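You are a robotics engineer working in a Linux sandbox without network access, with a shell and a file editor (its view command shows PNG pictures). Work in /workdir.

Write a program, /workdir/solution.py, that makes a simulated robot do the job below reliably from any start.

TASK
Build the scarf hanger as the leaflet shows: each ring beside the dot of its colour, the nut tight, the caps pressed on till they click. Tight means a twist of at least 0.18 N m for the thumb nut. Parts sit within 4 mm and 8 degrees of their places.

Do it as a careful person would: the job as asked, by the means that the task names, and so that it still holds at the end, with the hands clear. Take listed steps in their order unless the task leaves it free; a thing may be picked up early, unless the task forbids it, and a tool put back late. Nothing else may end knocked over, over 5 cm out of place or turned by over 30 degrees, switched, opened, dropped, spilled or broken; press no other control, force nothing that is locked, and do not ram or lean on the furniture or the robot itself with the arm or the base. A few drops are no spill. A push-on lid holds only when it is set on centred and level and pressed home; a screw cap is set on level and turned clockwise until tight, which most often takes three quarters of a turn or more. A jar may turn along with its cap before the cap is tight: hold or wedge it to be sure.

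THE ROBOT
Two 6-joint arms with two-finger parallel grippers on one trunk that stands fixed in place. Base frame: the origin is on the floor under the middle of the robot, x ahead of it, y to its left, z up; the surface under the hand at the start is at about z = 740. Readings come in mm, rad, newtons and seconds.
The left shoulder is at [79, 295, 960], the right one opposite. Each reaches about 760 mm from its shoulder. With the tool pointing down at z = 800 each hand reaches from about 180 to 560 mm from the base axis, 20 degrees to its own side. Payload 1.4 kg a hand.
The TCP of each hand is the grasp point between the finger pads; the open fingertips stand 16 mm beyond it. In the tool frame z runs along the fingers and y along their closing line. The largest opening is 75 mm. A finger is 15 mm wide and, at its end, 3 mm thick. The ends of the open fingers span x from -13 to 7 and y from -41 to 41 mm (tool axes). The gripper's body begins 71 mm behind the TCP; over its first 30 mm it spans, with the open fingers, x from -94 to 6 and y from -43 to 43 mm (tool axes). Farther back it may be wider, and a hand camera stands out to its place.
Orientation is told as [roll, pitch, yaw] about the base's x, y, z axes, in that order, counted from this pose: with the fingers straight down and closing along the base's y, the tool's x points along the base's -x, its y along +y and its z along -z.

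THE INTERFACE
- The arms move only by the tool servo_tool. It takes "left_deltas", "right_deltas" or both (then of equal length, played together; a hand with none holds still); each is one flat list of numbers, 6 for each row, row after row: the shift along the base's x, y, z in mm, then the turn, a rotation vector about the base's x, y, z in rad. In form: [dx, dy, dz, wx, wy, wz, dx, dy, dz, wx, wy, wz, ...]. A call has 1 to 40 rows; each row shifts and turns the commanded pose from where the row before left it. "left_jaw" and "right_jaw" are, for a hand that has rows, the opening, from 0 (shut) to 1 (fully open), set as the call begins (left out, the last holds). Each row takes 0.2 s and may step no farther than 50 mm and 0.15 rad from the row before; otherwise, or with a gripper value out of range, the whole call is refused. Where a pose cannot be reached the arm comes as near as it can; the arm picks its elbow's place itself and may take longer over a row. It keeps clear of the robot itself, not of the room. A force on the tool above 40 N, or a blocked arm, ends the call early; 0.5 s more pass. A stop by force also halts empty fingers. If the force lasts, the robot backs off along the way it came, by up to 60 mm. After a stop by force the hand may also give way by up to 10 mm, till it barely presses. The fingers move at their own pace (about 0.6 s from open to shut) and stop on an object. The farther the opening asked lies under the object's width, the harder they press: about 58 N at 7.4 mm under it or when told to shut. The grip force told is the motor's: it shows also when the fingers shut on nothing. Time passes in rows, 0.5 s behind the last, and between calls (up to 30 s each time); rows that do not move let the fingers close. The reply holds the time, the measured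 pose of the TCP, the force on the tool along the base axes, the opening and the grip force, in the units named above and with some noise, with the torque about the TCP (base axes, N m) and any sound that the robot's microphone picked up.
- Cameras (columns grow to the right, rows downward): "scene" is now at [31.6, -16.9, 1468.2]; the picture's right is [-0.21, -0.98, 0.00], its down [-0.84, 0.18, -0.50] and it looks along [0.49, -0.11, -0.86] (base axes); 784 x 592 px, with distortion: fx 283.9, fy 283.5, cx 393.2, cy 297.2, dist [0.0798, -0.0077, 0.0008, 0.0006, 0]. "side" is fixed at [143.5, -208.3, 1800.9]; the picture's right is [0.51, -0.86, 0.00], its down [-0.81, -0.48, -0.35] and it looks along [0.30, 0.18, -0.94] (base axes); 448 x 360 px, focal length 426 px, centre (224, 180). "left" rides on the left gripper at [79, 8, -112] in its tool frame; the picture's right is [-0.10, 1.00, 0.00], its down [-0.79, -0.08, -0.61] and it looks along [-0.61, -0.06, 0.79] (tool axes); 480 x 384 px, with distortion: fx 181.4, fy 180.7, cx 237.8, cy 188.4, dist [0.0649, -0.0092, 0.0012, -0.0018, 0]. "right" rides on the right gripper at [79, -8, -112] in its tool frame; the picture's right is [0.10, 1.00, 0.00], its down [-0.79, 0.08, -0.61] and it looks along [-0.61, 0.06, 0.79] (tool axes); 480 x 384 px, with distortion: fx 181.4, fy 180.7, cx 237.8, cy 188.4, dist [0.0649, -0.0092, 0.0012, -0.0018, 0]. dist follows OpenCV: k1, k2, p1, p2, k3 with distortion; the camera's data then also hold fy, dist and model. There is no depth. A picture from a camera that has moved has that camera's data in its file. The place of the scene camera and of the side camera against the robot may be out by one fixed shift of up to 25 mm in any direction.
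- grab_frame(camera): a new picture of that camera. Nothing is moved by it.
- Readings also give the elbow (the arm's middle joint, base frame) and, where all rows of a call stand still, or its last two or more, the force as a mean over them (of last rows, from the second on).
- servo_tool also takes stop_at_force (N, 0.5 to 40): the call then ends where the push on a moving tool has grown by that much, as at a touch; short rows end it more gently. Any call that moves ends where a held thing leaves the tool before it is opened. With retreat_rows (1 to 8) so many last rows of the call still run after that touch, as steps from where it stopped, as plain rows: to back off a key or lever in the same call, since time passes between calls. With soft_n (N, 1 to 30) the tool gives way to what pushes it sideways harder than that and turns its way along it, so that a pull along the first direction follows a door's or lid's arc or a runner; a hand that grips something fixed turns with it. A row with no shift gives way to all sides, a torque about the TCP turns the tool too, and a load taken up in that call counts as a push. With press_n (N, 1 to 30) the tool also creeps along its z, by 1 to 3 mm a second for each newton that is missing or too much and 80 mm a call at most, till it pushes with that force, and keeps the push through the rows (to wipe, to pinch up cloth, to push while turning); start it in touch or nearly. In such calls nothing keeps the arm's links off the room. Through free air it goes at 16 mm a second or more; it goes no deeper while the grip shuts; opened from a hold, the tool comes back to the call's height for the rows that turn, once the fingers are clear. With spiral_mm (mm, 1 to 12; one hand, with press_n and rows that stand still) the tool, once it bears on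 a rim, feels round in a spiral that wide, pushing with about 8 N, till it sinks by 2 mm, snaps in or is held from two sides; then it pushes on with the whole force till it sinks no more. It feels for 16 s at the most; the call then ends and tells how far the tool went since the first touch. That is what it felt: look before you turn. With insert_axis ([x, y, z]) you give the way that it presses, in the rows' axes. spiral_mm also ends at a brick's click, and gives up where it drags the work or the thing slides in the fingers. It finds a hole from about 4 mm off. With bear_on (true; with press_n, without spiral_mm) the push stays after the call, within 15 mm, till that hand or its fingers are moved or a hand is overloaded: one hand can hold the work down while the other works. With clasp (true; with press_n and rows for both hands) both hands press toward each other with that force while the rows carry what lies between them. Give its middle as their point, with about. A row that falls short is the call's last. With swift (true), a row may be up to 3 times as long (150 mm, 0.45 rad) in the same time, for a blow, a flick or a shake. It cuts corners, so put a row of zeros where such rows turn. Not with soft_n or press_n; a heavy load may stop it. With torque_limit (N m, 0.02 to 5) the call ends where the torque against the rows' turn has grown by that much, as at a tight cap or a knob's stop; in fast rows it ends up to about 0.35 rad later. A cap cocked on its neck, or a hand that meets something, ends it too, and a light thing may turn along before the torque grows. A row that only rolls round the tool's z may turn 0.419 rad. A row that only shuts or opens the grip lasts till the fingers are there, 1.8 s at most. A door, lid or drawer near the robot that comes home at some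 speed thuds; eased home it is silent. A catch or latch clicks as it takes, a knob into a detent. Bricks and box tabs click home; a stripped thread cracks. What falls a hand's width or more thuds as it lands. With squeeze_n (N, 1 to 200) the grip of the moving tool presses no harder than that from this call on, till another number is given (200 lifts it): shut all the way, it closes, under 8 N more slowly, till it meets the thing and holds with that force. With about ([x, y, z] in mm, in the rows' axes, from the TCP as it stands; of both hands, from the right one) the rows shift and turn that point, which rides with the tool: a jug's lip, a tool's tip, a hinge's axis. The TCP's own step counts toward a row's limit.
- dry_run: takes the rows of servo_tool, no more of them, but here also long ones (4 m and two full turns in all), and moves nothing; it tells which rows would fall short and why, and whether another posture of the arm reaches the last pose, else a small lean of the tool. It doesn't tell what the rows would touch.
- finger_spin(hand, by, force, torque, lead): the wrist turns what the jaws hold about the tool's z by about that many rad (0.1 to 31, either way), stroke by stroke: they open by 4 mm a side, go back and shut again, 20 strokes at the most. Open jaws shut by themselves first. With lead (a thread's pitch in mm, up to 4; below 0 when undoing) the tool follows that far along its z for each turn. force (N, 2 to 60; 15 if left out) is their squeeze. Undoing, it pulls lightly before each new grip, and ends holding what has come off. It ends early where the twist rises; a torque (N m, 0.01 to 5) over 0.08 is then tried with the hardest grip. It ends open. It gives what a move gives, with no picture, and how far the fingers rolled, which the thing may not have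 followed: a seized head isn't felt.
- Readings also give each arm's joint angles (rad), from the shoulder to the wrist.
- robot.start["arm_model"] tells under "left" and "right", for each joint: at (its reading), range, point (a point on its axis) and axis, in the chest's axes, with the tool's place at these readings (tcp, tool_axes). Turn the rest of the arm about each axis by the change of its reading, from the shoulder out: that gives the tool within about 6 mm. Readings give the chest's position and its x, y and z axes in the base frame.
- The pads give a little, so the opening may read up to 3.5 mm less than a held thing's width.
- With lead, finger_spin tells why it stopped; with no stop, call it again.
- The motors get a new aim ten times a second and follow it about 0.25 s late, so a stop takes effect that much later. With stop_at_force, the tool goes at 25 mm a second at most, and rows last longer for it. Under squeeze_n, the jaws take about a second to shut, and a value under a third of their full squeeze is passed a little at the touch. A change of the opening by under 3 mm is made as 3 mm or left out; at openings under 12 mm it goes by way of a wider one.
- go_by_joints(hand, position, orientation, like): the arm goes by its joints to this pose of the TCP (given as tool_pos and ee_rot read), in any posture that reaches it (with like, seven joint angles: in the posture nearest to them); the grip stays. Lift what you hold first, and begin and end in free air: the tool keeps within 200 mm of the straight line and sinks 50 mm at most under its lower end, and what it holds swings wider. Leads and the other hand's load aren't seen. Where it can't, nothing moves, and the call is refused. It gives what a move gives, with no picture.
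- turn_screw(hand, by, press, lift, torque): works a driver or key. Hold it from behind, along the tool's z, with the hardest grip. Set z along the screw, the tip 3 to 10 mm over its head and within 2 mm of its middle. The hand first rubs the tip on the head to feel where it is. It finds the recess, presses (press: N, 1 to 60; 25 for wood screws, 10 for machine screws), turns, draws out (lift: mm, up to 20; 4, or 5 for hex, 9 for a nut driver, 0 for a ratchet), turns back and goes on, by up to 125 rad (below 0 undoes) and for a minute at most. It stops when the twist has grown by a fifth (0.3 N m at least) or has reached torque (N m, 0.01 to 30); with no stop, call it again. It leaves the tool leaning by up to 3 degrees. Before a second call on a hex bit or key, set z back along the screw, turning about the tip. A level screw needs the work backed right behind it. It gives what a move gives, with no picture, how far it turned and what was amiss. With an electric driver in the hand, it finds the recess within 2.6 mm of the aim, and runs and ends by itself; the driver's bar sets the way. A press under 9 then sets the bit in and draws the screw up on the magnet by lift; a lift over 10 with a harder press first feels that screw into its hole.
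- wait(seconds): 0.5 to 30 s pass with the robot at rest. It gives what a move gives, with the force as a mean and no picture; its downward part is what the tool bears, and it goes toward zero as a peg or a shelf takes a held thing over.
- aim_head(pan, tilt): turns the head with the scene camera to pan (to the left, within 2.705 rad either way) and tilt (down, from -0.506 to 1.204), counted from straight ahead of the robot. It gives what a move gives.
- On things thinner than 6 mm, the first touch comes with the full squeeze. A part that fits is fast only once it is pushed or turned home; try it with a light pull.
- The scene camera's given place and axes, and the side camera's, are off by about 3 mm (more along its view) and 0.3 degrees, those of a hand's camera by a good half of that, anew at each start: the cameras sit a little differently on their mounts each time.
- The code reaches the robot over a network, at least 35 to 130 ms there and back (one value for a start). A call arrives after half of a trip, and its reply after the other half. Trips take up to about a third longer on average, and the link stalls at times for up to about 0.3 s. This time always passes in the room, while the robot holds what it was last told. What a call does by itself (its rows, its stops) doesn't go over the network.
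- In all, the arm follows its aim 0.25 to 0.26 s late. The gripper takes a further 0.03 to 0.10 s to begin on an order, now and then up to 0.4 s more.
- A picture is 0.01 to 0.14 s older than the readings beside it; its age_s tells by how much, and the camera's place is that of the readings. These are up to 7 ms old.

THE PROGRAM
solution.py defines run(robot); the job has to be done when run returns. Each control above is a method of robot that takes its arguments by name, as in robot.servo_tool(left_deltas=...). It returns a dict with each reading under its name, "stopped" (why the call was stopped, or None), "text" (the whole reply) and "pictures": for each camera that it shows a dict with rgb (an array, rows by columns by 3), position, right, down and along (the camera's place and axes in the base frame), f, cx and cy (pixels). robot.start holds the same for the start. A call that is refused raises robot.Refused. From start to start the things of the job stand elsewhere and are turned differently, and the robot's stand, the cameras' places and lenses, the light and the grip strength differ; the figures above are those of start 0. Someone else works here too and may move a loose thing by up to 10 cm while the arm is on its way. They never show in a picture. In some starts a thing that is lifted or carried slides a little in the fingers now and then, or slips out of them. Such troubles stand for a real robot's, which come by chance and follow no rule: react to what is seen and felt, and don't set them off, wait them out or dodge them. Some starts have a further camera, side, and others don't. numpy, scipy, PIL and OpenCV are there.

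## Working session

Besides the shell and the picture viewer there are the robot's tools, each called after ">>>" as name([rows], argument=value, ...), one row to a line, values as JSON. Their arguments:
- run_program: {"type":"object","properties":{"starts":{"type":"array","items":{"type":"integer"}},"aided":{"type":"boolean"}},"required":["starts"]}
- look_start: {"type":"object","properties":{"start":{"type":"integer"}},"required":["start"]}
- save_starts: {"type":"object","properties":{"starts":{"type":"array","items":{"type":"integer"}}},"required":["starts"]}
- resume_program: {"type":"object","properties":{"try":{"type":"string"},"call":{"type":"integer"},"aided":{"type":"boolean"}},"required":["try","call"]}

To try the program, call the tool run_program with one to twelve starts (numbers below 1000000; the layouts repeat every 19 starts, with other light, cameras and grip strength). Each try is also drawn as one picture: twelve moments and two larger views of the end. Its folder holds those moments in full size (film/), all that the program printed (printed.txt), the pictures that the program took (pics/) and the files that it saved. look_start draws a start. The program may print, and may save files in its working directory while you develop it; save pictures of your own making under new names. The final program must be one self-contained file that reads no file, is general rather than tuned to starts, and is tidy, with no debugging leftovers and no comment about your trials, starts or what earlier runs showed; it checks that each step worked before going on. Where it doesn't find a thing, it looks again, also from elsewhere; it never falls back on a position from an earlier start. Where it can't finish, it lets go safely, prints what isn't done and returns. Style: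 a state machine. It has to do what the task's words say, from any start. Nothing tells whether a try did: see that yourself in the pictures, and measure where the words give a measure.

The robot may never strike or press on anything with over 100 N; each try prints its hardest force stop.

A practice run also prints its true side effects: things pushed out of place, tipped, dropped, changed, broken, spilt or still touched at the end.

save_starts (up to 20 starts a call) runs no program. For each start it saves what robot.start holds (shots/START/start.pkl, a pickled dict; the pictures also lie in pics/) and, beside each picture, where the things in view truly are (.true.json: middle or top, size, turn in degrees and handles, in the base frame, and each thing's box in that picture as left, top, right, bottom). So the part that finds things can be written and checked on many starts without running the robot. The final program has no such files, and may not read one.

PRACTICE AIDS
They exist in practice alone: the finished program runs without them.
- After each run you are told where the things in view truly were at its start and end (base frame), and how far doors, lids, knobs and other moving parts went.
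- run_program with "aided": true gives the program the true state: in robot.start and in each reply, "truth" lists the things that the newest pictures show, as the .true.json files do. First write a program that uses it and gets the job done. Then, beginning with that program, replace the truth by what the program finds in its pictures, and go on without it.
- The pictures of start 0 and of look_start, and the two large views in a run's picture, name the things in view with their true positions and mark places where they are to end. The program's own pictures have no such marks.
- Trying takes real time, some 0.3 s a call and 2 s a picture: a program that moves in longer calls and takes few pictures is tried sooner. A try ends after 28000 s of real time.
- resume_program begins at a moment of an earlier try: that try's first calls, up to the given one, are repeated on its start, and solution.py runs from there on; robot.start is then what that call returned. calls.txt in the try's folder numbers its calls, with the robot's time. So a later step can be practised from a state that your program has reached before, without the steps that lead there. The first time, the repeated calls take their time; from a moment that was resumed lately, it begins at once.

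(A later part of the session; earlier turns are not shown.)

```bash
cd /workdir; cat src/d_arm.py src/e_bench.py
```

```text
# ---------------------------------------------------------------- the arms

class Calibration:
    """What lies between an arm's readings and its true pose: joint offsets, a shift of the base,
    sag under its own weight, and the seat of the camera on the hand."""
    SPREAD = np.r_[[0.012] * 3, [0.04] * 3, [20.0, 20.0, 8.0], [0.004, 0.004, 0.006], [2.0] * 3, [0.004] * 3]
    SAG = np.array([0.005, 0.002, 0.004])

    def __init__(self, hand, mount):
        self.hand, self.mount = hand, mount
        self.values = np.zeros(len(self.SPREAD))
        self.sightings = []

    def true_tool(self, reading):
        joints = inverse(self.hand, reading)
        out = norm(forward(self.hand, joints)[1][..., :2] - ARM_BASE[self.hand][:2], axis=-1)
        levers = (out[..., 3:].mean(-1, keepdims=True) - out[..., :3]) / [300, 200, 50]
        joints = joints + self.values[:6]
        joints[..., 1:4] += (self.values[9:12] + self.SAG) * levers
        T = forward(self.hand, joints)[0]
        T[..., :3, 3] += self.values[6:9]
        return T

    def reading_for(self, tool):
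        reading = tool
        for _ in range(6):
            reading = nudged(reading, gap(tool, self.true_tool(reading)))
        return reading

    def camera(self):
        """The camera's pose in the tool's frame."""
        return self.mount @ nudged(np.eye(4), self.values[12:])

    def add(self, reading, view, fit, bar):
        """Learns from a view of the bar, whose pose is known, and of the wide open fingers."""
        weak = np.diag([1e-4] * 3 + [1.0] * 3 + [Fit.SWELL ** -2])
        doubt = inv(fit.information + weak)[:6, :6] + np.diag([0.3] * 3 + [0.0015] * 3) ** 2
        tool = self.true_tool(reading)
        points = carry(tool, np.vstack([FINGER_EDGE, FINGER_EDGE * MIRROR]))
        normals = np.vstack([FINGER_EDGE_NORMALS, FINGER_EDGE_NORMALS * MIRROR]) @ tool[:3, :3].T
        reach = 2.5 if len(self.sightings) > 1 else 6
        _, offsets, strength, slopes = find_edges(view, points, normals, np.tile(DARKER, (len(points), 1)), reach)
        clear = strength > 0.1
        finger_slopes = slopes @ view.pose[:3, :3] * clear[:, None]
        finger_places = (finger_slopes * carry(inv(view.pose), points)).sum(1) + offsets * clear
        self.sightings.append((reading, inv(view.pose) @ fit.pose, bar, np.linalg.cholesky(inv(doubt)).T,
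                               finger_slopes, finger_places))
        return self.solve()

    def solve(self):
        """Fits the values to all sightings, and tells how badly the worst one agrees."""
        readings, seen, bars, weights, finger_slopes, finger_places = map(np.array, zip(*self.sightings))

        def bar_misses():
            return np.einsum("nij,nj->ni", weights, gap(self.true_tool(readings) @ self.camera() @ seen, bars))

        def misses(scaled):
            self.values = scaled * self.SPREAD
            edge = carry(inv(self.camera()), np.vstack([FINGER_EDGE, FINGER_EDGE * MIRROR]))
            finger_misses = ((finger_slopes * edge).sum(-1) - finger_places).ravel() / 0.5
            return np.r_[bar_misses().ravel(), finger_misses / (1 + finger_misses ** 2) ** 0.3, scaled]

        misses(least_squares(misses, self.values / self.SPREAD, max_nfev=30).x)
        return norm(bar_misses(), axis=1).max()


class Arm:
    """One arm, moved by true poses."""
    ROW, GRAIN = np.array([40.0, 0.14]), np.array([0.1] * 3 + [0.001] * 3)
    RUN_UP = np.array([0.012, 0, 0, 0, 0.014, 0.014])

    def __init__(self, robot, hand):
        self.robot, self.hand = robot, hand
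        self.note(robot.start)
        self.command = self.reading
        self.lens = View(robot.start["pictures"][hand])
        self.calibration = Calibration(hand, inv(self.reading) @ self.lens.pose)

    def note(self, reply):
        self.reply = reply
        turned = Rotation.from_euler("xyz", reply[self.hand + "_ee_rot"]).as_matrix()
        self.reading = pose(turned @ TOOL_DOWN, reply[self.hand + "_tool_pos"])
        self.width = reply[self.hand + "_grip_width"]

    @property
    def tool(self):
        return self.calibration.true_tool(self.reading)

    @property
    def stance(self):
        return stance_of(self.tool)

    def servo(self, commands=(), rest=1, width=None, pace=1.0, **options):
        """Runs through the commanded poses and rests for some rows. Tells why it was stopped, if it was."""
        rows = []
        for command in commands:
            step = gap(command, self.command)
            for left in range(int(np.max([norm(step[:3]), norm(step[3:])] / (pace * self.ROW))) + 1, 0, -1):
                rows.append(np.round(gap(command, self.command) / left / self.GRAIN) * self.GRAIN)
                self.command = nudged(self.command, rows[-1])
        rows += [np.zeros(6)] * rest
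        if width is not None:
            options[self.hand + "_jaw"] = float(np.clip(width / WIDE_OPEN, 0, 1))
        for first in range(0, len(rows), 40):
            options[self.hand + "_deltas"] = np.ravel(rows[first:first + 40]).tolist()
            self.note(self.robot.servo_tool(**options))
            if self.reply["stopped"]:
                self.command = self.reading
                break
        return self.reply["stopped"]

    def move(self, tools, **options):
        """Goes through free air. The joints that gravity does not load have play, so they always arrive
        from the same side."""
        *way, goal = self.calibration.reading_for(np.array(tools))
        run_up = forward(self.hand, inverse(self.hand, goal) + self.RUN_UP)[0]
        if self.servo(way + [run_up] * 3 + [goal], **options):
            raise Trouble(f"the {self.hand} arm was stopped: {self.reply['stopped']}")
        lag = gap(self.command, self.reading)
        note("  lag", lag[:3], np.degrees(lag[3:]))
        if norm(lag[:3]) > 8 or norm(lag[3:]) > 0.035:
            self.command = self.reading

    def shift(self, step, **options):
        """Moves on by a small true step from where the tool is."""
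        goal = self.calibration.reading_for(nudged(self.tool, step))
        return self.servo([nudged(self.command, gap(goal, self.reading))], **options)

    def rise(self, height, pace=0.25, **options):
        return self.shift([0, 0, height, 0, 0, 0], pace=pace, **options)

    def approach(self, tool, heights):
        """Sinks toward a pose by stages, making up at each for what friction has held back."""
        self.move([raised(tool, heights[0])])
        for stage, height in enumerate(heights[1:]):
            miss = gap(raised(tool, height), self.tool)
            gain = 0.9 if stage < 2 else 0.6
            self.shift(miss * [gain, gain, 1, 0.5, 0.5, 0.5], pace=0.12)
            note("  stage", height, gap(self.tool, raised(tool, height))[:3])

    def masked(self, view, tool, width):
        """The view as if taken from a tool pose, with the hand itself hidden."""
        view.pose = tool @ self.calibration.camera()
        view.hidden[:] = 0
        for finger in fingers(width):
            view.hide(carry(tool, finger[:-1] + (0, 0, 2)), margin=3)
        view.hide(carry(tool, PALM[:36]))
        return view

    def look(self):
        return self.masked(View(self.robot.grab_frame(camera=self.hand)["pictures"][self.hand]), self.tool, self.width)


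# ---------------------------------------------------------------- the bench

class Obstacles:
    """The heights above the table that the hands and what they hold must stay over."""
    LOW, STEP = np.array([-200.0, -1100.0]), 2.0

    def __init__(self, heights=None):
        self.heights = np.zeros((650, 1100), np.float32) if heights is None else heights.copy()

    def add(self, corners, height, margin):
        corners = (corners[:, None, :2] + disc_points((0, 0), margin + 1, 8)).reshape(-1, 2)
        cells = np.round((corners - self.LOW) / self.STEP).astype(np.int32)[:, ::-1]
        mask = cv2.fillConvexPoly(np.zeros(self.heights.shape, np.uint8), cv2.convexHull(cells), 1)
        np.maximum(self.heights, height, out=self.heights, where=mask > 0)

    def add_thing(self, kind, T, margin=2.5):
        for piece in kind.pieces:
            self.add(carry(T, np.c_[piece, np.zeros(len(piece))]), T[2, 3] - TABLE + kind.height + 1.5, margin)

    def clear(self, points):
        """Whether all points of each set are in free air."""
        cells = np.round((points[..., :2] - self.LOW) / self.STEP).astype(int)
        heights = self.heights[cells[..., 0].clip(0, 649), cells[..., 1].clip(0, 1099)]
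        return (points[..., 2] - TABLE >= heights).all(-1)

    def allow(self, hand, stances, width, load=np.zeros((0, 3)), room=0.0):
        """Which stances the arm can take without touching anything; load is in the tool's frame."""
        tools = tool_at(stances)
        joints = inverse(hand, tools)
        allowed = joint_room(joints) > room
        ends = forward(hand, joints[allowed])[1]
        spine = np.stack([(ends[:, 1] + 2 * ends[:, 2]) / 3, ends[:, 2], ends[:, 3]], 1)
        girth = np.array([[45, 0, 0], [30, 35, -10], [30, -35, -10], [0, 45, 0], [0, -45, 0], [0, 0, -45]])
        points = np.concatenate([carry(tools[allowed], np.vstack([*fingers(width), PALM, load])),
                                 (spine[:, :, None] + girth).reshape(len(spine), 18, 3)], 1)
        allowed[allowed] = self.clear(points)
        return allowed


def between(a, b, count):
    return a[..., None, :] + (b - a)[..., None, :] * np.linspace(0, 1, count + 1)[1:, None]


def effort(a, b):
    return norm((b - a) * [1, 1, 1, 150, 200], axis=-1)


class Bench:
    """Where everything stands, in the frame that the scene camera gives."""

    def __init__(self, bar, colours, low, high, leaflet):
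        self.bar, self.colours, self.low, self.high, self.leaflet = bar, colours, low, high, leaflet
        self.bar_outline = np.vstack([BAR.outline] + [dot_outline(*dot) for dot in enumerate(colours)])
        self.parts = []
        self.fixed = {margin: self.furniture(margin) for margin in (16, 50)}
        x, y = np.meshgrid(np.arange(low[0], high[0], 7), np.arange(low[1], high[1], 7))
        self.bare = np.stack([x.ravel(), y.ravel(), np.full(x.size, TABLE)], -1)

    def furniture(self, margin):
        fixed = Obstacles()
        fixed.add(box_points(self.high[0], 1200, -1200, 1200), 2000, margin)
        fixed.add(box_points(0, 1200, self.high[1] + 110, 1200), 100, margin)
        fixed.add(box_points(0, 1200, -1200, self.low[1] - 150), 100, margin)
        for rise in np.linspace(0, LEAFLET_HEIGHT, 12):
            slab = box_points(-LEAFLET_WIDTH / 2, LEAFLET_WIDTH / 2, rise * LEAFLET_LEAN, LEAFLET_DEPTH)
            fixed.add(carry(self.leaflet, np.c_[slab, np.zeros(4)]), rise + margin + 10, margin)
        return fixed

    def obstacles(self, without=(), margin=16):
        obstacles = Obstacles(self.fixed[margin].heights)
        obstacles.add_thing(BAR, self.bar, 1.0)
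        for x, y, top in [(x, PEG_Y, PEG_TOP) for x in PEG_XS] + [(0, STUD_Y, STUD_TOP)]:
            obstacles.add(carry(self.bar, [[x, y, 0]]), top + 1.5, 3)
        for part in self.parts:
            if part not in without:
                obstacles.add_thing(part.kind, part.pose)
        return obstacles

    def hide_leaflet(self, view):
        for low, high in zip(np.linspace(-0.5, 0.5, 5), np.linspace(-0.25, 0.5, 4)):
            x, y = np.meshgrid(np.linspace(low, high, 4) * LEAFLET_WIDTH, np.linspace(0, LEAFLET_HEIGHT, 8))
            view.hide(carry(self.leaflet @ LEAFLET_UPRIGHT, np.c_[x.ravel(), y.ravel(), np.zeros(x.size)]))

    def prepared(self, view):
        self.hide_leaflet(view)
        view.balance(self.bare)
        return view

    def over_table(self, places, margin=0.0):
        return ((places[..., :2] > self.low + margin) & (places[..., :2] < self.high - margin)).all(-1)

    def route(self, hand, obstacles, start, goal, width, load=np.zeros((0, 3))):
        """Stances from start to goal, straight or by way of one or two others. A load stays over the table."""
        def passable(a, b):
            stances = between(*np.broadcast_arrays(a, b), int(effort(a, b).max() / 14) + 2)[..., :-1, :]
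            free = obstacles.allow(hand, stances, width, load, room=-0.03)
            if len(load):
                free &= stances[..., 0] > min(self.low[0] + 15, start[0] - 1, goal[0] - 1)
            return free.all(-1)

        corners = [] if passable(start[None], goal)[0] else None
        chance = np.random.default_rng(0)
        for height in (goal[2], goal[2] + 40, goal[2] + 120):
            if corners is not None:
                break
            ends = np.array([start, goal])
            vias = chance.uniform(ends.min(0) - (180, 80, 0, 0.4, 0.2), ends.max(0) + (20, 80, 0, 0.4, 0.2), (400, 5))
            vias[:, 2] = np.maximum(vias[:, 2], height)
            vias = vias[obstacles.allow(hand, vias, width, load, room=0.05)][:120]
            if not len(vias):
                continue
            firsts, lasts = vias[passable(start, vias)], vias[passable(vias, goal)]
            pairs = np.array([(a, b) for a in firsts for b in lasts]).reshape(-1, 2, 5)
            lengths = effort(start, pairs[:, 0]) + effort(pairs[:, 0], pairs[:, 1]) + effort(pairs[:, 1], goal)
            for some in np.array_split(pairs[np.argsort(lengths)][:400], 10):
                good = some[passable(some[:, 0], some[:, 1])] if len(some) else some
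                if len(good):
                    corners = list(good[0])
                    break
        if corners is None:
            raise Trouble(f"the {hand} hand has no free way")
        stances = []
        for a, b in zip([start] + corners, corners + [goal]):
            stances += list(between(a, b, int(effort(a, b) / 20) + 1))
        return np.array(stances)
```

```bash
cd /workdir; cat src/f_survey.py src/g_plan.py src/h_job.py
```

```text
# ---------------------------------------------------------------- the survey

NEEDED = {HOOK: 1, DISC: 1, NUT: 1, CAP: 5, **{ring: 1 for ring in RINGS.values()}}


class Part:
    def __init__(self, kind, pose):
        self.kind, self.pose = kind, pose
        self.seat = None

    @property
    def place(self):
        return carry(self.pose, [self.kind.middle])[0, :2]


def hide_thing(view, kind, T, margin=3):
    for piece in kind.pieces:
        view.hide(carry(T, np.vstack([np.c_[piece, np.full(len(piece), z)] for z in (0, kind.height)])), margin)


def find_bar(view, low, high):
    """The bar's fit in a picture from afar."""
    fits = [seek_bar(view, BAR.outline, T, np.array([10, 10, 10, 0.003, 0.003, 0.04]))
            for _, T in TopView(view, low, high, BAR_TOP).matches(BAR, 3)]
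    best = max(fits, key=lambda fit: fit.count, default=None)
    if best is None or best.count < 90:
        raise Trouble("the bar is not in sight")
    return best


def find_parts(bench, view, low, high):
    """Renews the list of loose parts from what a view shows between low and high."""
    hide_thing(view, BAR, bench.bar)
    for part in bench.parts:
        if part.seat:
            hide_thing(view, part.kind, part.pose)
    top = TopView(view, np.maximum(low, bench.low - (10, 70)), np.minimum(high, bench.high + (0, 70)))
    for kind, needed in NEEDED.items():
        known = [part for part in bench.parts if part.kind is kind]
        needed -= sum(part.seat is not None for part in known)
        found = []
        for score, T in top.matches(kind, needed + 2) if needed else []:
            fit = Fit(view, kind.outline, T, lying_spread(kind, 4), (2.5, 1.5, 1.5))
            if score > (0.7 if kind is CAP else 0.38):
                found.append((score + fit.share / 2, Part(kind, levelled(fit.pose))))
        found = [part for _, part in sorted(found, key=lambda pair: -pair[0])][:needed]
        for part in known:
            if not part.seat:
                bench.parts.remove(part)
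                if not top.shows(part.place) and len(found) < needed and all(
                        norm(part.place - other.place) > 12 for other in found):
                    found.append(part)
        bench.parts += found


# ---------------------------------------------------------------- planning

PITCHES = np.radians([0, 8, 16, 24, 32, 40, 47])
GRIP_HEIGHT, LOOK_HEIGHT = 2.0, 30.0


def grasps_round(middle, radius, width, degrees):
    """Grasps as (x, y, tool yaw, width) that close toward the middle of a circle, both ways round."""
    return [(*(middle + radius * np.array([np.cos(a), np.sin(a)])), a + side, width)
            for a in np.radians(degrees) for side in (-np.pi / 2, np.pi / 2)]


RING_GRASPS = np.array(grasps_round(RING_MIDDLE, 0, 2 * RING_OUT, range(-48, 49, 12))
                       + grasps_round(RING_MIDDLE, (RING_OUT + RING_IN) / 2, RING_OUT - RING_IN, range(-210, 31, 15)))
GRASPS = {HOOK: np.array(grasps_round(BOW_MIDDLE, (BOW_OUT + BOW_IN) / 2, BOW_OUT - BOW_IN, range(-10, 171, 12))),
          **{ring: RING_GRASPS for ring in RINGS.values()},
          **{kind: np.array(grasps_round(np.zeros(2), 0, width, range(0, 180, 12)))
             for kind, width in ((DISC, 36), (NUT, 28), (CAP, 17))}}


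def opening(width):
    return np.minimum(width + 18, WIDE_OPEN)


def grasp_stances(poses, grasps, pitches):
    """Stances by pose, grasp and pitch."""
    stances = np.zeros(poses.shape[:-2] + (len(grasps), len(pitches), 5))
    stances[..., :3] = carry(poses, np.c_[grasps[:, :2], np.full(len(grasps), GRIP_HEIGHT - TABLE)])[..., None, :]
    stances[..., 3] = wrapped(yaw_of(poses)[..., None] + grasps[:, 2])[..., None]
    stances[..., 4] = pitches
    return stances


def handling_costs(hand, kind, poses, obstacles):
    """How awkward it is to take or set down a part, by pose, grasp and pitch."""
    grasps = GRASPS[kind]
    stances = grasp_stances(poses, grasps, PITCHES)
    allowed = np.zeros(stances.shape[:-1], bool)
    for width in set(grasps[:, 3]):
        some = stances[:, grasps[:, 3] == width]
        allowed[:, grasps[:, 3] == width] = obstacles.allow(hand, some, opening(width), room=0.06)
    above = stances[allowed] + (0, 0, LOOK_HEIGHT, 0, 0)
    allowed[allowed] = obstacles.allow(hand, above, 60, room=0.03)
    room = joint_room(inverse(hand, tool_at(stances)))
    return np.where(allowed, (PITCHES / 0.8) ** 2 + np.maximum(0.35 - room, 0), np.inf)


def seating_costs(arm, kind):
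    """What it adds, by grasp and pitch, to have to bring a part's hole exactly over its pin."""
    grasps, costs = GRASPS[kind], 3 * (PITCHES / 0.8) ** 2
    if kind.is_round:
        return costs
    costs = np.tile(costs, (len(grasps), 1))
    tab = np.c_[box_points(-9, 9, -9, 9), np.full(4, 11)]
    for width in set(grasps[:, 3]):
        view = arm.masked(arm.lens, np.eye(4), width)
        grips = inv(tool_at(grasp_stances(flat(0, 0), grasps[grasps[:, 3] == width], PITCHES))) @ flat(0, 0)
        hidden = 1 - view.shows(view.project(carry(grips, tab)), 12).mean(-1)
        sight = carry(inv(grips), [view.pose[:3, 3]])[..., 0, :]
        slant = norm(sight[..., :2], axis=-1) / sight[..., 2]
        costs[grasps[:, 3] == width] += 4 * hidden + 0.25 * slant ** 2
    return costs


def footprint(kind, margin):
    """Points that cover a part and a margin round it."""
    corners = np.vstack([piece[::2] if len(piece) > 8 else piece for piece in kind.pieces])
    corners = np.vstack([corners, kind.middle[:2], (0, 0)])
    points = (corners[:, None] + np.vstack([disc_points((0, 0), margin, 6), (0, 0)])).reshape(-1, 2)
    return np.c_[points, np.zeros(len(points))]


def free_spots(bench, kind, obstacles, count):
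    """Some poses in which a part may be laid on the table."""
    chance = np.random.default_rng(0)
    places = chance.uniform(np.r_[bench.low, -np.pi], np.r_[bench.high, np.pi], (6000, 3))
    reach = np.sort([norm(places[:, :2] - ARM_BASE[hand][:2], axis=1) for hand in HANDS], 0)
    places = places[np.argsort(np.maximum(reach[1], 560) + chance.exponential(150, len(places)) + 999 * (reach[0] > 540))]
    poses = flat(places[:, 0], places[:, 1], places[:, 2] * (not kind.is_round))
    points = carry(poses, footprint(kind, 9))
    return poses[obstacles.clear(points + UP) & bench.over_table(points, 6).all(-1)][:count]


class Hop:
    """One carry of a part: by which arm and grasp, and to where."""

    def __init__(self, arm, grasp, pitch, goal, end_grasp, is_last, cost):
        self.arm, self.grasp, self.pitch, self.goal = arm, grasp, pitch, goal
        self.end_grasp, self.is_last, self.cost = end_grasp, is_last, cost


def plan_hop(bench, arms, part, goals, seating):
    """The first carry of the easiest chain that takes a part to one of the goals, by way of up to two
    spots on the table where it changes hands or grasp."""
    kind, obstacles = part.kind, bench.obstacles([part])
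    for spot_count in (0, 160, 400):
        poses = np.concatenate([[part.pose], goals, free_spots(bench, kind, obstacles, spot_count)])
        ends, spots = slice(1, 1 + len(goals)), slice(1 + len(goals), None)
        costs = np.stack([handling_costs(arm.hand, kind, poses, obstacles) for arm in arms], 1)
        for k, arm in enumerate(arms):
            costs[ends, k] += seating_costs(arm, kind) * seating
        # A round part need not be set down with the yaw that it was taken with.
        links = costs.min(2, keepdims=True) if kind.is_round else costs
        links = links.reshape(len(poses), -1).astype(np.float32)
        to_go = np.full(len(poses), np.inf)
        to_go[ends] = 0
        for _ in range(2):
            to_go[spots] = 1 + (links[spots] + (links + to_go[:, None]).min(0)).min(1)
        totals = 1 + links[0] + links + to_go[:, None]
        if totals.min() < (2.2 if spot_count == 0 else 5):
            break
    if not np.isfinite(totals.min()):
        raise Trouble(f"no way to bring the {kind.name} to its place")
    node, link = np.unravel_index(totals.argmin(), totals.shape)
    k, first, pitch = np.unravel_index(link, (len(arms), links.shape[1] // len(arms) // len(PITCHES), len(PITCHES)))
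    last = first
    if kind.is_round:
        yaws = GRASPS[kind][:, 2]
        twist = np.abs(wrapped(yaws + yaw_of(poses[node]) - (yaws + yaw_of(poses[0]))[:, None]))
        both = costs[0, k, :, pitch, None] + costs[node, k, :, pitch] + 0.02 * twist
        first, last = np.unravel_index(both.argmin(), both.shape)
    return Hop(arms[k], GRASPS[kind][first], PITCHES[pitch], poses[node], GRASPS[kind][last], node <= len(goals), totals.min())


# ---------------------------------------------------------------- the job

PARKED = {"left": np.array([215.0, 520.0, 220.0, 0.6, 0.0]), "right": np.array([215.0, -520.0, 220.0, -0.6, 0.0])}


class Builder:
    def __init__(self, robot):
        self.robot = robot
        self.arms = {hand: Arm(robot, hand) for hand in HANDS}
        self.bench = None
        self.scene_drop = 0.0

    def travel(self, arm, goal, width=None, load=np.zeros((0, 3)), without=(), margin=16):
        obstacles = self.bench.obstacles(without, margin)
        stances = self.bench.route(arm.hand, obstacles, arm.stance, goal, max(arm.width, width or 0), load)
        arm.move(tool_at(stances), width=width, rest=2)

    def scene(self):
        view = View(self.robot.grab_frame(camera="scene")["pictures"]["scene"])
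        view.pose[2, 3] -= self.scene_drop
        return view

    def survey(self):
        for arm in self.arms.values():
            arm.move(tool_at(between(arm.stance, PARKED[arm.hand], 8)), width=WIDE_OPEN)
        self.robot.aim_head(pan=0.0, tilt=0.95)
        view = self.scene()
        x, y = np.meshgrid(np.arange(380, 560, 6), np.arange(-350, 350, 6))
        view.balance(np.c_[x.ravel(), y.ravel(), np.full(x.size, TABLE)])
        fit = find_bar(view, (200, -400), (760, 400))
        self.scene_drop += fit.pose[2, 3] - TABLE
        view.pose[2, 3] -= fit.pose[2, 3] - TABLE
        bar = levelled(fit.pose)
        low, high = find_table(view, bar)
        leaflet = find_leaflet(view, (low[0] + 150, bar[1, 3] - 250), (high[0] - 60, bar[1, 3] + 250))
        colours = read_dots(view, bar)
        if leaflet is None or colours is None:
            raise Trouble("the leaflet or the dots are not in sight")
        self.bench = Bench(bar, colours, low, high, leaflet)
        find_parts(self.bench, self.bench.prepared(view), low - 100, high + 100)

    def calibrate(self, arm):
        bench, view = self.bench, View(self.robot.start["pictures"][arm.hand])
        x, y = bench.bar[:2, 3]
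        stances = np.random.default_rng(0).uniform((x - 220, y - 280, 55, -2.6, -0.1), (x + 120, y + 280, 120, 2.6, 0.45), (5000, 5))
        stances = stances[bench.obstacles(margin=50).allow(arm.hand, stances, WIDE_OPEN, room=0.15)][:500]
        marks, shown = carry(bench.bar, BAR.outline[:, [0, 1, 5]]), []
        for tool in tool_at(stances):
            view.pose = tool @ arm.calibration.camera()
            pixels = view.project(marks)
            near = norm(marks - view.pose[:3, 3], axis=1) < 300
            shown.append(np.sum(view.shows(pixels, 25) & (pixels[:, 1] < 170) & near))
        stances = stances[np.array(shown) >= min(110, np.quantile(shown, 0.8))]
        joints = inverse(arm.hand, tool_at(stances)) * [2, 2, 2, 1.5, 2, 0.7]
        chosen = [int(np.argmin(stances[:, 0]))]
        while len(chosen) < 7:
            chosen.append(int(norm(joints[:, None] - joints[chosen], axis=-1).min(1).argmax()))
        while chosen:
            known = len(arm.calibration.sightings)
            stance = stances[chosen.pop(int(effort(stances[chosen], arm.stance).argmin()) if known else 0)]
            self.travel(arm, stance, margin=50 if known < 2 else 16)
            view = bench.prepared(arm.look())
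            fit = seek_bar(view, bench.bar_outline, bench.bar, np.array([20, 20, 8, 0.05, 0.05, 0.06]) / (1 + known / 2))
            note("bar", arm.hand, fit, view)
            if fit.count > 90 and fit.share > 0.65:
                note("calib", arm.calibration.add(arm.reading, view, fit, bench.bar))
        self.travel(arm, PARKED[arm.hand])

    def locate(self, view, part, reach=50):
        """Fits a loose part in a close view, near where it was last seen."""
        top = TopView(view, part.place - reach - 60, part.place + reach + 60)
        fits = [Fit(view, part.kind.outline, T, lying_spread(part.kind, 6, 1.5), (5, 3, 2, 1.5, 1.5))
                for score, T in top.matches(part.kind, 3) if score > 0.3]
        note('locate', *fits)
        fits = [fit for fit in fits if fit.share > 0.5]
        if not fits:
            raise Trouble(f"the {part.kind.name} is not where it was")
        return max(fits, key=lambda fit: fit.share - norm(fit.pose[:2, 3] - part.pose[:2, 3]) / 100)

    def pick(self, arm, part, grasp, pitch):
        stance = grasp_stances(part.pose, grasp[None], [pitch])[0, 0]
        self.travel(arm, at_height(stance, LOOK_HEIGHT), width=opening(grasp[3]))
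        view = self.bench.prepared(arm.look())
        fit = self.locate(view, part)
        note("pick", part.kind.name, fit, view, fit.pose[:2, 3] - part.pose[:2, 3])
        lying = levelled(fit.pose, fit.pose[2, 3])
        if part.kind.is_round:
            lying[:3, :3] = part.pose[:3, :3]
        moved = norm(gap(lying, part.pose) * [1, 1, 0, 0, 0, 50])
        part.pose = levelled(lying)
        if moved > 10:
            raise Trouble(f"the {part.kind.name} lies elsewhere than it did")
        stance = grasp_stances(lying, grasp[None], [pitch])[0, 0]
        arm.settle(tool_at(stance + (0, 0, 15, 0, 0)), within=0.6)
        note("above", gap(arm.tool, tool_at(stance + (0, 0, 15, 0, 0))))
        arm.shift([0, 0, -15, 0, 0, 0], pace=0.2)
        note("down", gap(arm.tool, tool_at(stance)))
        arm.servo(width=0, rest=4)
        note("shut", gap(arm.tool, tool_at(stance)), arm.width, arm.reply[arm.hand + "_grip_force"])
        grip = inv(arm.tool) @ lying
        grip[1, 3] -= carry(grip, [[*grasp[:2], 0]])[0, 1]
        grip = self.check_grip(arm, part, grip, self.bench.prepared(arm.look()))
        arm.shift([0, 0, 36, 0, 0, 0], pace=0.3)
        return self.check_grip(arm, part, grip, self.bench.prepared(arm.look()))

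    def check_grip(self, arm, part, grip, view):
        spread = [1.5, 1.5, 0.3] + ([0.005, 0.005, 1e-4] if part.kind.is_round else [0.03, 0.03, 0.05])
        fit = Fit(view, part.kind.outline, arm.tool @ grip, spread, (4, 3, 2, 1.5, 1.5))
        g = gap(inv(arm.tool) @ fit.pose, grip)
        note("grip", fit, view, g[:3], np.degrees(g[3:]), arm.width)
        return inv(arm.tool) @ fit.pose

    def fit_bar(self, view, hidden):
        shown = view.hidden.copy()
        for kind, T in hidden:
            hide_thing(view, kind, T, 2)
        fit = Fit(view, self.bench.bar_outline, self.bench.bar, [4, 4, 1.5, 0.005, 0.005, 0.02])
        note("bar", fit, view)
        view.hidden = shown
        return fit

    def offer(self, arm, part, grip, seat, lift, stance):
        """Brings a held part exactly over its seat."""
        load = carry(grip, np.c_[part.kind.rim[::4, :2], np.zeros(len(part.kind.rim[::4]))])
        self.travel(arm, stance + (0, 0, lift + 12, 0, 0), load=load, without=[part])
        arm.settle(tool_at(stance + (0, 0, lift + 3, 0, 0)), within=0.8)
        view = self.bench.prepared(arm.look())
        grip = self.check_grip(arm, part, grip, view)
        fit = self.fit_bar(view, [(part.kind, arm.tool @ grip)] + [(p.kind, p.pose) for p in self.bench.parts if p is not part])
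        self.bench.bar = levelled(fit.pose)
        goal, held = fit.pose @ seat, arm.tool @ grip
        if part.kind.is_round:
            tool = nudged(arm.tool, np.r_[goal[:3, 3] - held[:3, 3], 0, 0, 0])
        else:
            tool = levelled(goal, goal[2, 3]) @ inv(grip)
        note("correct", gap(raised(tool, lift + 3), arm.tool))
        arm.settle(raised(tool, lift + 3))
        note("over", gap(arm.tool, raised(tool, lift + 3)))
        return grip, tool
```

```bash
cd /workdir; git add -A src build.py devtail.py rp.py x1.py x2.py t_layouts.py >/dev/null 2>&1; git commit -qm "wip" ; cat build.py devtail.py rp.py x1.py x2.py x3.py t_layouts.py; cat mont.py
```

```text
import sys,glob
s=''.join(open(f).read() for f in sorted(glob.glob('/workdir/src/*.py')))
s+=open('/workdir/devtail.py').read()
for f in sys.argv[1:]: s+=open(f).read()
open('/workdir/solution.py','w').write(s);compile(s,'solution.py','exec')


# ======== DEV
import pickle, time, base64, zlib, traceback
np.set_printoptions(precision=2, suppress=True, linewidth=190)
_N=[0]
def overlay(view, fits, tag, k=2):
    im=cv2.resize(np.clip(view.rgb[...,::-1]*110,0,255).astype(np.uint8),None,fx=k,fy=k,interpolation=cv2.INTER_CUBIC)
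    im[cv2.resize(view.hidden,None,fx=k,fy=k,interpolation=cv2.INTER_NEAREST)>0,0]+=20
    for f in fits:
        P,_=silhouette(f._outline,f.pose,view.pose[:3,3])
        for u,a,s in zip(view.project(P),f.agree,f.seen):
            if s: cv2.circle(im,tuple(np.round((u+.5)*k-.5).astype(int).tolist()),0,(0,255,0) if a else (0,0,255),-1)
    _N[0]+=1;cv2.imwrite('o%03d_%s.png'%(_N[0],tag.replace(' ','_')),im)
_fi=Fit.__init__
def _fi2(self,view,outline,*a,**k):
    self._outline=outline;_fi(self,view,outline,*a,**k)
Fit.__init__=_fi2
def fs(f): return 'n%d/%.2f p%s r%s sw%.2f'%(f.count,f.share,f.pose[:3,3],np.degrees(Rotation.from_matrix(f.pose[:3,:3]).as_euler('xyz')),f.swell)
def note(tag,*a):
    fits=[x for x in a if isinstance(x,Fit)];views=[x for x in a if isinstance(x,View)]
    print(tag,*[fs(x) if isinstance(x,Fit) else ('%.2f'%x if isinstance(x,float) else x) for x in a if not isinstance(x,View)])
    if views and tag!='cand': overlay(views[0],fits,tag)

KINDS={k.name:k for k in NEEDED}
def save_state(b,name='state.pkl',**extra):
    pickle.dump(dict(bench=(b.bench.bar,b.bench.colours,b.bench.low,b.bench.high,b.bench.leaflet),parts=[(p.kind.name,p.pose,p.seat) for p in b.bench.parts],drop=b.scene_drop,cal={h:a.calibration.__dict__ for h,a in b.arms.items()},cmd={h:a.command for h,a in b.arms.items()},extra=extra),open(name,'wb'))
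def load_state(robot,name):
    S=pickle.load(open(name,'rb'));robot.start.setdefault('pictures',{})
    for h in HANDS: robot.start['pictures'][h]=pickle.load(open('/workdir/shots/0/start.pkl','rb'))['pictures'][h]
    b=Builder(robot);b.bench=Bench(*S['bench']);b.scene_drop=S['drop'];b.extra=S['extra']
    for n,T,seat in S['parts']: p=Part(KINDS[n],T);p.seat=seat;b.bench.parts.append(p)
    for h,a in b.arms.items(): a.calibration.__dict__.update(S['cal'][h]);a.command=S['cmd'][h]
    return b
def tr(a,name):
    return [(t['centre'],t.get('yaw')) for t in a.reply.get('truth',[]) if t['name']==name]
class Recorder:
    def __init__(s,robot):
        s.robot=robot;s.start=robot.start;s.Refused=robot.Refused;s.f=open('calls.pkl','wb');pickle.dump(dict(robot.start),s.f);s.n=0
    def __getattr__(s,name):
        def call(**k):
            r=getattr(s.robot,name)(**k);s.n+=1;pickle.dump((name,k,dict(r)),s.f);s.f.flush();return r
        return call
class Replay:
    class Refused(Exception): pass
    def __init__(s,path): s.f=open(path,'rb');s.start=pickle.load(s.f);s.n=0
    def __getattr__(s,name):
        def call(**k):
            n,kk,r=pickle.load(s.f);s.n+=1
            if n!=name: raise EOFError('diverged at %d %s %s'%(s.n,n,name))
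            return r
        return call
"""python3 rp.py RUN_DIR [extra files]: replay offline with the current sources"""
import sys,glob,os
s=''.join(open(f).read() for f in sorted(glob.glob('/workdir/src/*.py')))+open('/workdir/devtail.py').read()
for f in sys.argv[2:]: s+=open(f).read()
open('/workdir/tmp/rp_sol.py','w').write(s);path=os.path.abspath(sys.argv[1])+'/calls.pkl'
os.system('rm -rf /workdir/tmp/rp');os.makedirs('/workdir/tmp/rp');os.chdir('/workdir/tmp/rp');exec(compile(s,'/workdir/tmp/rp_sol.py','exec'))
Recorder=lambda r:r
try: run(Replay(path))
except EOFError as e: print('END',e)
def run(robot):
    b=Builder(robot);b.survey()
    print(b.bench.low,b.bench.high,b.bench.colours,b.scene_drop,b.bench.bar[:2,3],[(p.kind.name,p.place) for p in b.bench.parts])
    for a in b.arms.values():
        b.calibrate(a);print(a.hand,a.calibration.values/a.calibration.SPREAD)
    save_state(b)
def direct(b,hand,part,seat,only=None):
    ob=b.bench.obstacles([part]);k=part.kind
    c=handling_costs(hand,k,np.array([part.pose,b.bench.bar@seat]),ob)
    if only is not None: c[:,~only(GRASPS[k])]=np.inf
    if k.is_round:
        p=int((c[0].min(0)+c[1].min(0)).argmin());yaw=lambda T:grasp_stances(T,GRASPS[k],PITCHES)[:,p,3]
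        g0=int(c[0][:,p].argmin());g1=int(c[1][:,p].argmin())
    else:
        g0,p=np.unravel_index((c[0]+c[1]).argmin(),c[0].shape);g1=g0
    print('PLAN',k.name,GRASPS[k][g0],PITCHES[p],c[0][g0,p],c[1][g1,p])
    return GRASPS[k][g0],PITCHES[p],grasp_stances(b.bench.bar@seat,GRASPS[k][g1][None],[PITCHES[p]])[0,0]
def F(a): return np.array(a.reply.get(a.hand+'_mean force',a.reply[a.hand+'_ft_force']))
def ring(b,hand,colour,only):
    a=b.arms[hand];part=[p for p in b.bench.parts if p.kind is RINGS[colour]][0];seat=flat(PEG_XS[b.bench.colours.index(colour)],PEG_Y,0,0)
    for k in range(3):
        try: g,p,st=direct(b,hand,part,seat,only);grip=b.pick(a,part,g,p);break
        except Trouble as e: print(e)
    lift=11.7
    grip,tool=b.offer(a,part,grip,seat,lift,st)
    for d in(7,lift+3-7):
        a.shift([0,0,-d,0,0,0],pace=.1,rest=2);print('sunk',gap(a.tool,tool)[:3],F(a))
        b.check_grip(a,part,grip,b.bench.prepared(a.look()))
    a.servo(width=g[3]+9,rest=3);a.shift([0,0,35,0,0,0],pace=.3)
    part.pose=b.bench.bar@seat;part.seat=1;v=b.bench.prepared(a.look());f=b.fit_bar(v,[(p.kind,p.pose) for p in b.bench.parts])
    r=Fit(v,part.kind.outline,f.pose@seat,[3,3,3,.1,.1,.1]);g=gap(inv(f.pose)@r.pose,seat);note('seated',r,v,g[:3],np.degrees(g[3:]))
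def run(robot):
    robot=Recorder(robot);b=load_state(robot,'/workdir/runs/007_start0/state.pkl')
    ring(b,'right','green',lambda g:g[:,3]>20)
    ring(b,'right','blue',lambda g:g[:,3]<20)
    b.travel(b.arms['right'],PARKED['right']);save_state(b)
def own(a):
    q=a.reply[a.hand+'_joint angles'];s=1 if a.hand=='right' else -1
    return np.array([s*q[0],q[1],q[3]-np.pi/2,q[4]-np.pi/2,-s*(q[5]-np.pi/2),-s*q[6]])
def run(robot):
    b=load_state(robot,'/workdir/runs/007_start0/state.pkl');a=b.arms['right']
    b.travel(a,np.array([380,-140,45,0.1,0]));goal=a.command;J=inverse('right',goal)
    def p(n): g=gap(a.reading,a.command);print('%6s'%n,g[:3],np.degrees(g[3:]),np.degrees(own(a)-inverse('right',a.command)))
    for i in range(3): a.servo(rest=3);p('still')
    for i in range(8): a.servo([raised(goal,12)]*2+[goal]);p('updown')
    for i in range(8): a.servo([raised(a.command,-.5)]);p('dz')
    for i in range(8): a.servo([nudged(a.command,[.5,0,0,0,0,0])]);p('dx')
    for i in range(6): a.servo([nudged(a.command,[0,.5,0,0,0,0])]);p('dy')
    print(a.reply['text'][:300])
import glob,json,os,sys
for f in sorted(glob.glob('/workdir/src/*.py')): exec(open(f).read())
exec(open('/workdir/devtail.py').read())
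def truth(s):
    T={}
    for f in sorted(glob.glob(f'/workdir/shots/{s}/pics/*.true.json')):
        for t in json.load(open(f))['things']:
            if 'centre' in t: T[(t['name'],tuple(t['centre']))]=t
    return list(T.values())
COL=list(COLOURS)
def layout(s):
    d=pickle.load(open(f'/workdir/shots/{s}/start.pkl','rb'));tr=truth(s);fn=f'/workdir/tmp/lay{s}.pkl'
    b=[t for t in tr if t['name']=='hanger bar'][0];tb=flat(*b['centre'][:2],np.radians(b['yaw']))
    if not os.path.exists(fn):
        v=View(d['pictures']['scene']);X,Y=np.meshgrid(np.arange(380,560,6),np.arange(-350,350,6));v.balance(np.stack([X,Y,0*X+TABLE],-1).reshape(-1,3))
        f=find_bar(v,(200,-400),(760,400));print('bar',f.count,gap(f.pose,tb));v.pose[:3,3]-=f.pose[:3,3]-tb[:3,3];lo,hi=find_table(v,tb);lf=find_leaflet(v,(lo[0]+150,tb[1,3]-250),(hi[0]-60,tb[1,3]+250))
        rs=[t for t in tr if t['name']=='hanger ring'];like=[]
        for t in rs:
            P=np.c_[disc_points(t['centre'][:2],26),np.full(16,750)];h=log_colours(v.colours(v.project(P)))[0];like.append([hue_likeness(h,c).mean() for c in COLOURS.values()])
        pickle.dump((lo,hi,lf,[COL[k] for k in linear_sum_assignment(like,maximize=True)[1]]),open(fn,'wb'))
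    lo,hi,lf,cs=pickle.load(open(fn,'rb'));ys=[t['centre'][1] for t in tr if t['name'] in('hanger ring','hanger hook','ring cap','thumb nut','clamp disc')]
    if abs(hi[1]-lo[1]-935)>25: c=(max(ys)+min(ys))/2;lo[1]=c-467;hi[1]=c+467
    class R: start=d
    B=Builder(R);B.bench=Bench(tb,COL,lo,hi,lf);cs=iter(cs)
    for t in tr:
        k={'hanger hook':HOOK,'clamp disc':DISC,'thumb nut':NUT,'ring cap':CAP}.get(t['name']) or (RINGS[next(cs)] if t['name']=='hanger ring' else None)
        if k: B.bench.parts.append(Part(k,flat(*t['centre'][:2],np.radians(t['yaw']))@flat(0,{HOOK:-43}.get(k,0 if k.is_round else 31),0,0)))
    return B
def draw(bench,extra=()):
    im=np.full((330,560,3),255,np.uint8);px=lambda P:np.round(np.c_[280-np.asarray(P)[:,1]*.42,350-np.asarray(P)[:,0]*.42]).astype(np.int32)
    cv2.polylines(im,[px(box_points(bench.low[0],bench.high[0],bench.low[1],bench.high[1]))],True,(0,0,0))
    cv2.fillPoly(im,[px(carry(bench.leaflet,np.c_[box_points(-210,210,0,115),np.zeros(4)]))],(200,200,200))
    for h in HANDS: cv2.circle(im,tuple(px([ARM_BASE[h]])[0].tolist()),int(500*.42),(200,220,200))
    C={'pink':(200,120,255),'orange':(0,140,255),'green':(0,170,0),'blue':(255,80,0),'purple':(160,0,130)}
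    for k,T,fill in [(BAR,bench.bar,1)]+[(p.kind,p.pose,1) for p in bench.parts]+[(k,T,0) for k,T in extra]:
        for pc in k.pieces:
            c=C.get(k.name.split()[0],(90,160,200) if k is BAR else (60,60,60));P=[px(carry(T,np.c_[pc,np.zeros(len(pc))]))]
            cv2.fillPoly(im,P,c) if fill else cv2.polylines(im,P,True,(0,0,255))
    return im
def seats(): return [(HOOK,flat(0,STUD_Y,0,0)),(DISC,flat(0,STUD_Y,0,11)),(NUT,flat(0,STUD_Y,0,20))]+[(RINGS[c],flat(x,PEG_Y,0,0)) for c,x in zip(COL,PEG_XS)]+[(CAP,flat(x,PEG_Y,0,11)) for x in PEG_XS]
if __name__=='__main__':
    ims=[]
    for s in range(19):
        B=layout(s);im=draw(B.bench,[(k,B.bench.bar@T) for k,T in seats()[:8]]);cv2.putText(im,str(s),(5,20),0,.7,(0,0,0),2);ims.append(im[:300]);o='';t0=time.time()
        for k,T in seats():
            ps=[p for p in B.bench.parts if p.kind is k and not p.seat]
            if not ps: o+=' ?';continue
            p=ps[0]
            try: h=plan_hop(B.bench,list(B.arms.values()),p,(B.bench.bar@T)[None],True);o+=' %s%.1f'%(k.name[0],h.cost)
            except Trouble: o+=' %sXX'%k.name[0]
            p.pose=B.bench.bar@T;p.seat=1
        print(s,o,'%.0fs'%(time.time()-t0))
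    import mont;mont.mont(ims,'/workdir/tmp/a.png',4,.75)
import cv2,sys,numpy as np
def mont(files,out,cols=3,scale=1.0,crop=None):
    ims=[]
    for f in files:
        im=cv2.imread(f) if isinstance(f,str) else f
        if crop: im=im[crop[1]:crop[3],crop[0]:crop[2]]
        im=cv2.resize(im,None,fx=scale,fy=scale,interpolation=cv2.INTER_CUBIC)
        if ims and im.shape!=ims[0].shape: im=cv2.resize(im,ims[0].shape[1::-1])
        if isinstance(f,str): cv2.putText(im,f.split('/')[-1][:-4],(3,14),0,0.5,(0,255,255),1)
        ims.append(im)
    while len(ims)%cols: ims.append(np.zeros_like(ims[0]))
    cv2.imwrite(out,np.vstack([np.hstack(ims[i:i+cols]) for i in range(0,len(ims),cols)]))
if __name__=='__main__':
    cols=int(sys.argv[1]);scale=float(sys.argv[2]);crop=None;f=sys.argv[3:]
    if ',' in f[0]: crop=[int(x) for x in f[0].split(',')];f=f[1:]
    mont(f,'tmp/a.png',cols,scale,crop)bash: git: command not found
```

View /workdir/start0/pics/000_scene.png

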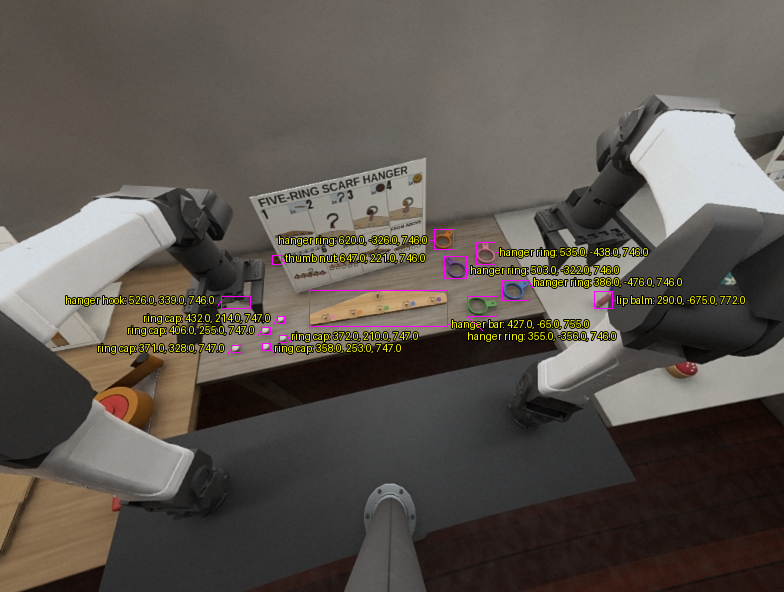

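```bash
cd /workdir; mkdir -p bak/v0; cp -r src *.py bak/v0/; rm -f tmp/lay12.pkl; python3 mont.py 2 0.9 shots/12/pics/*scene.png shots/6/pics/*scene.png shots/1/pics/*scene.png shots/3/pics/*scene.png; ls shots/12/pics
```

```text
000_left.json
000_left.png
000_left.true.json
000_right.json
000_right.png
000_right.true.json
000_scene.json
000_scene.png
000_scene.true.json
000_side.json
000_side.png
000_side.true.json
```

View /workdir/tmp/a.png

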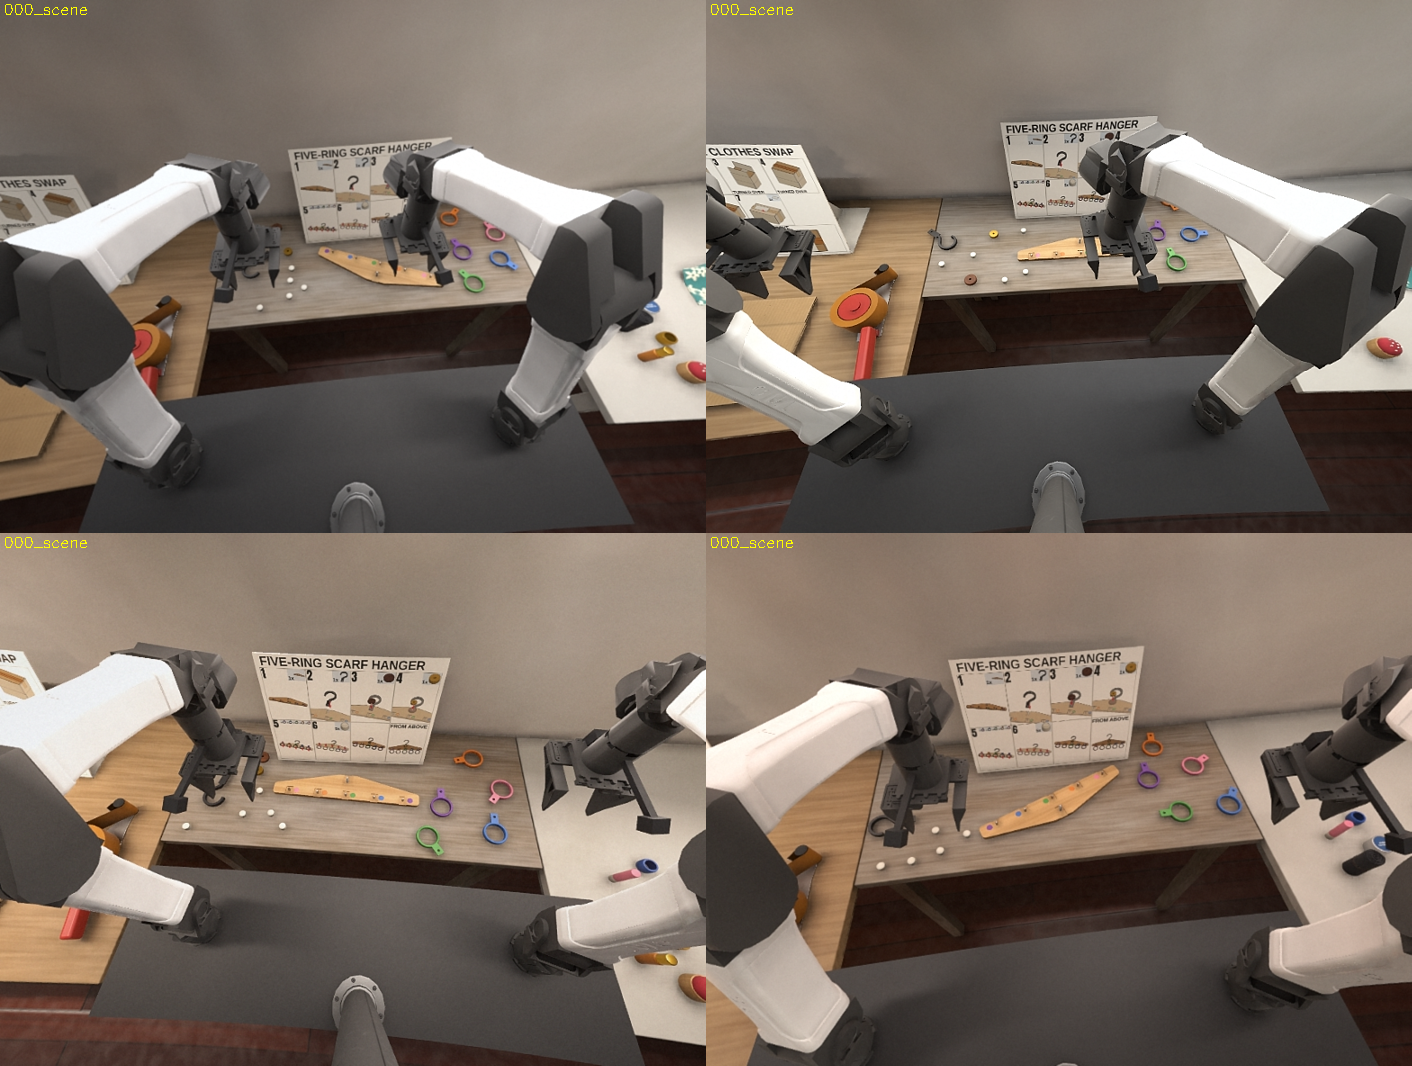

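```bash
cd /workdir; sed -i "s|^for f in sorted(glob.glob('/workdir/src/\*.py')): exec(open(f).read())|for f in sorted(glob.glob('/workdir/src/*.py')): exec(open(f).read().replace('if fit.share > 0.4 else None','if fit.share > 0.1 else None'))|" t_layouts.py; time python3 t_layouts.py
```

```text
0  h6.3 c3.0 tXX p1.2 o2.3 g1.1 b1.1 p1.2 c1.0 c1.0 c1.0 c2.0 c2.0 6s
1  hXX c3.0 t1.0 p2.1 o2.1 g1.0 b1.1 p1.1 c1.0 c1.0 c1.0 c1.0 c1.1 5s
2  h1.1 c3.5 t1.0 p1.2 o2.4 g1.2 b2.0 p2.0 c1.0 c1.2 c1.0 c1.0 c1.0 3s
3  h1.2 c2.4 t1.8 pXX o5.8 g2.6 b2.1 p2.0 c3.4 c2.1 c2.1 c1.0 c1.0 8s
4  h1.7 c3.0 t2.4 p1.2 o1.2 g1.0 b1.0 p1.1 c1.0 c1.0 c1.0 c1.0 c1.0 2s
5  h3.1 c3.0 t1.7 p1.2 o3.1 g1.1 b1.2 p1.2 c1.0 c1.0 c1.1 c2.1 c2.1 3s
6  h7.7 c4.0 t4.8 p3.4 oXX g1.2 b1.7 p1.2 cXX c3.4 c2.4 c4.5 c4.5 5s
7  h1.7 c2.4 t2.4 p2.0 o3.0 g1.2 b1.0 p2.0 c1.0 c1.0 c1.0 c1.0 c1.0 3s
8  h1.1 c3.0 t1.0 p3.6 o2.8 g2.7 b2.7 p2.7 c2.0 c2.0 c1.0 c1.0 c1.0 6s
9  hXX c3.0 t2.0 p1.3 o3.7 g1.2 b1.2 p1.2 c1.0 c1.0 c1.1 c2.0 c2.0 5s
10  h6.4 c1.0 t4.1 p1.2 o3.0 g1.1 b1.2 p1.1 c1.0 c1.0 c1.0 c1.0 c2.0 3s
11  h4.4 c2.0 t2.2 p1.2 o3.0 g1.1 b1.1 p1.2 c1.0 c1.0 c1.8 c2.0 c2.0 3s
bar 102 [-12.59  -7.59  -9.85  -0.    -0.     0.01]Traceback (most recent call last):
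  File "/workdir/t_layouts.py", line 44, in <module>
    B=layout(s);im=draw(B.bench,[(k,B.bench.bar@T) for k,T in seats()[:8]]);cv2.putText(im,str(s),(5,20),0,.7,(0,0,0),2);ims.append(im[:300]);o='';t0=time.time()
  File "/workdir/t_layouts.py", line 24, in layout
    B=Builder(R);B.bench=Bench(tb,COL,lo,hi,lf);cs=iter(cs)
                         ~~~~~^^^^^^^^^^^^^^^^^
  File "<string>", line 57, in __init__
  File "<string>", line 68, in furniture
  File "<string>", line 60, in carry
TypeError: 'NoneType' object is not subscriptable

real	0m52.177s
user	0m44.277s
sys	0m4.281s
```

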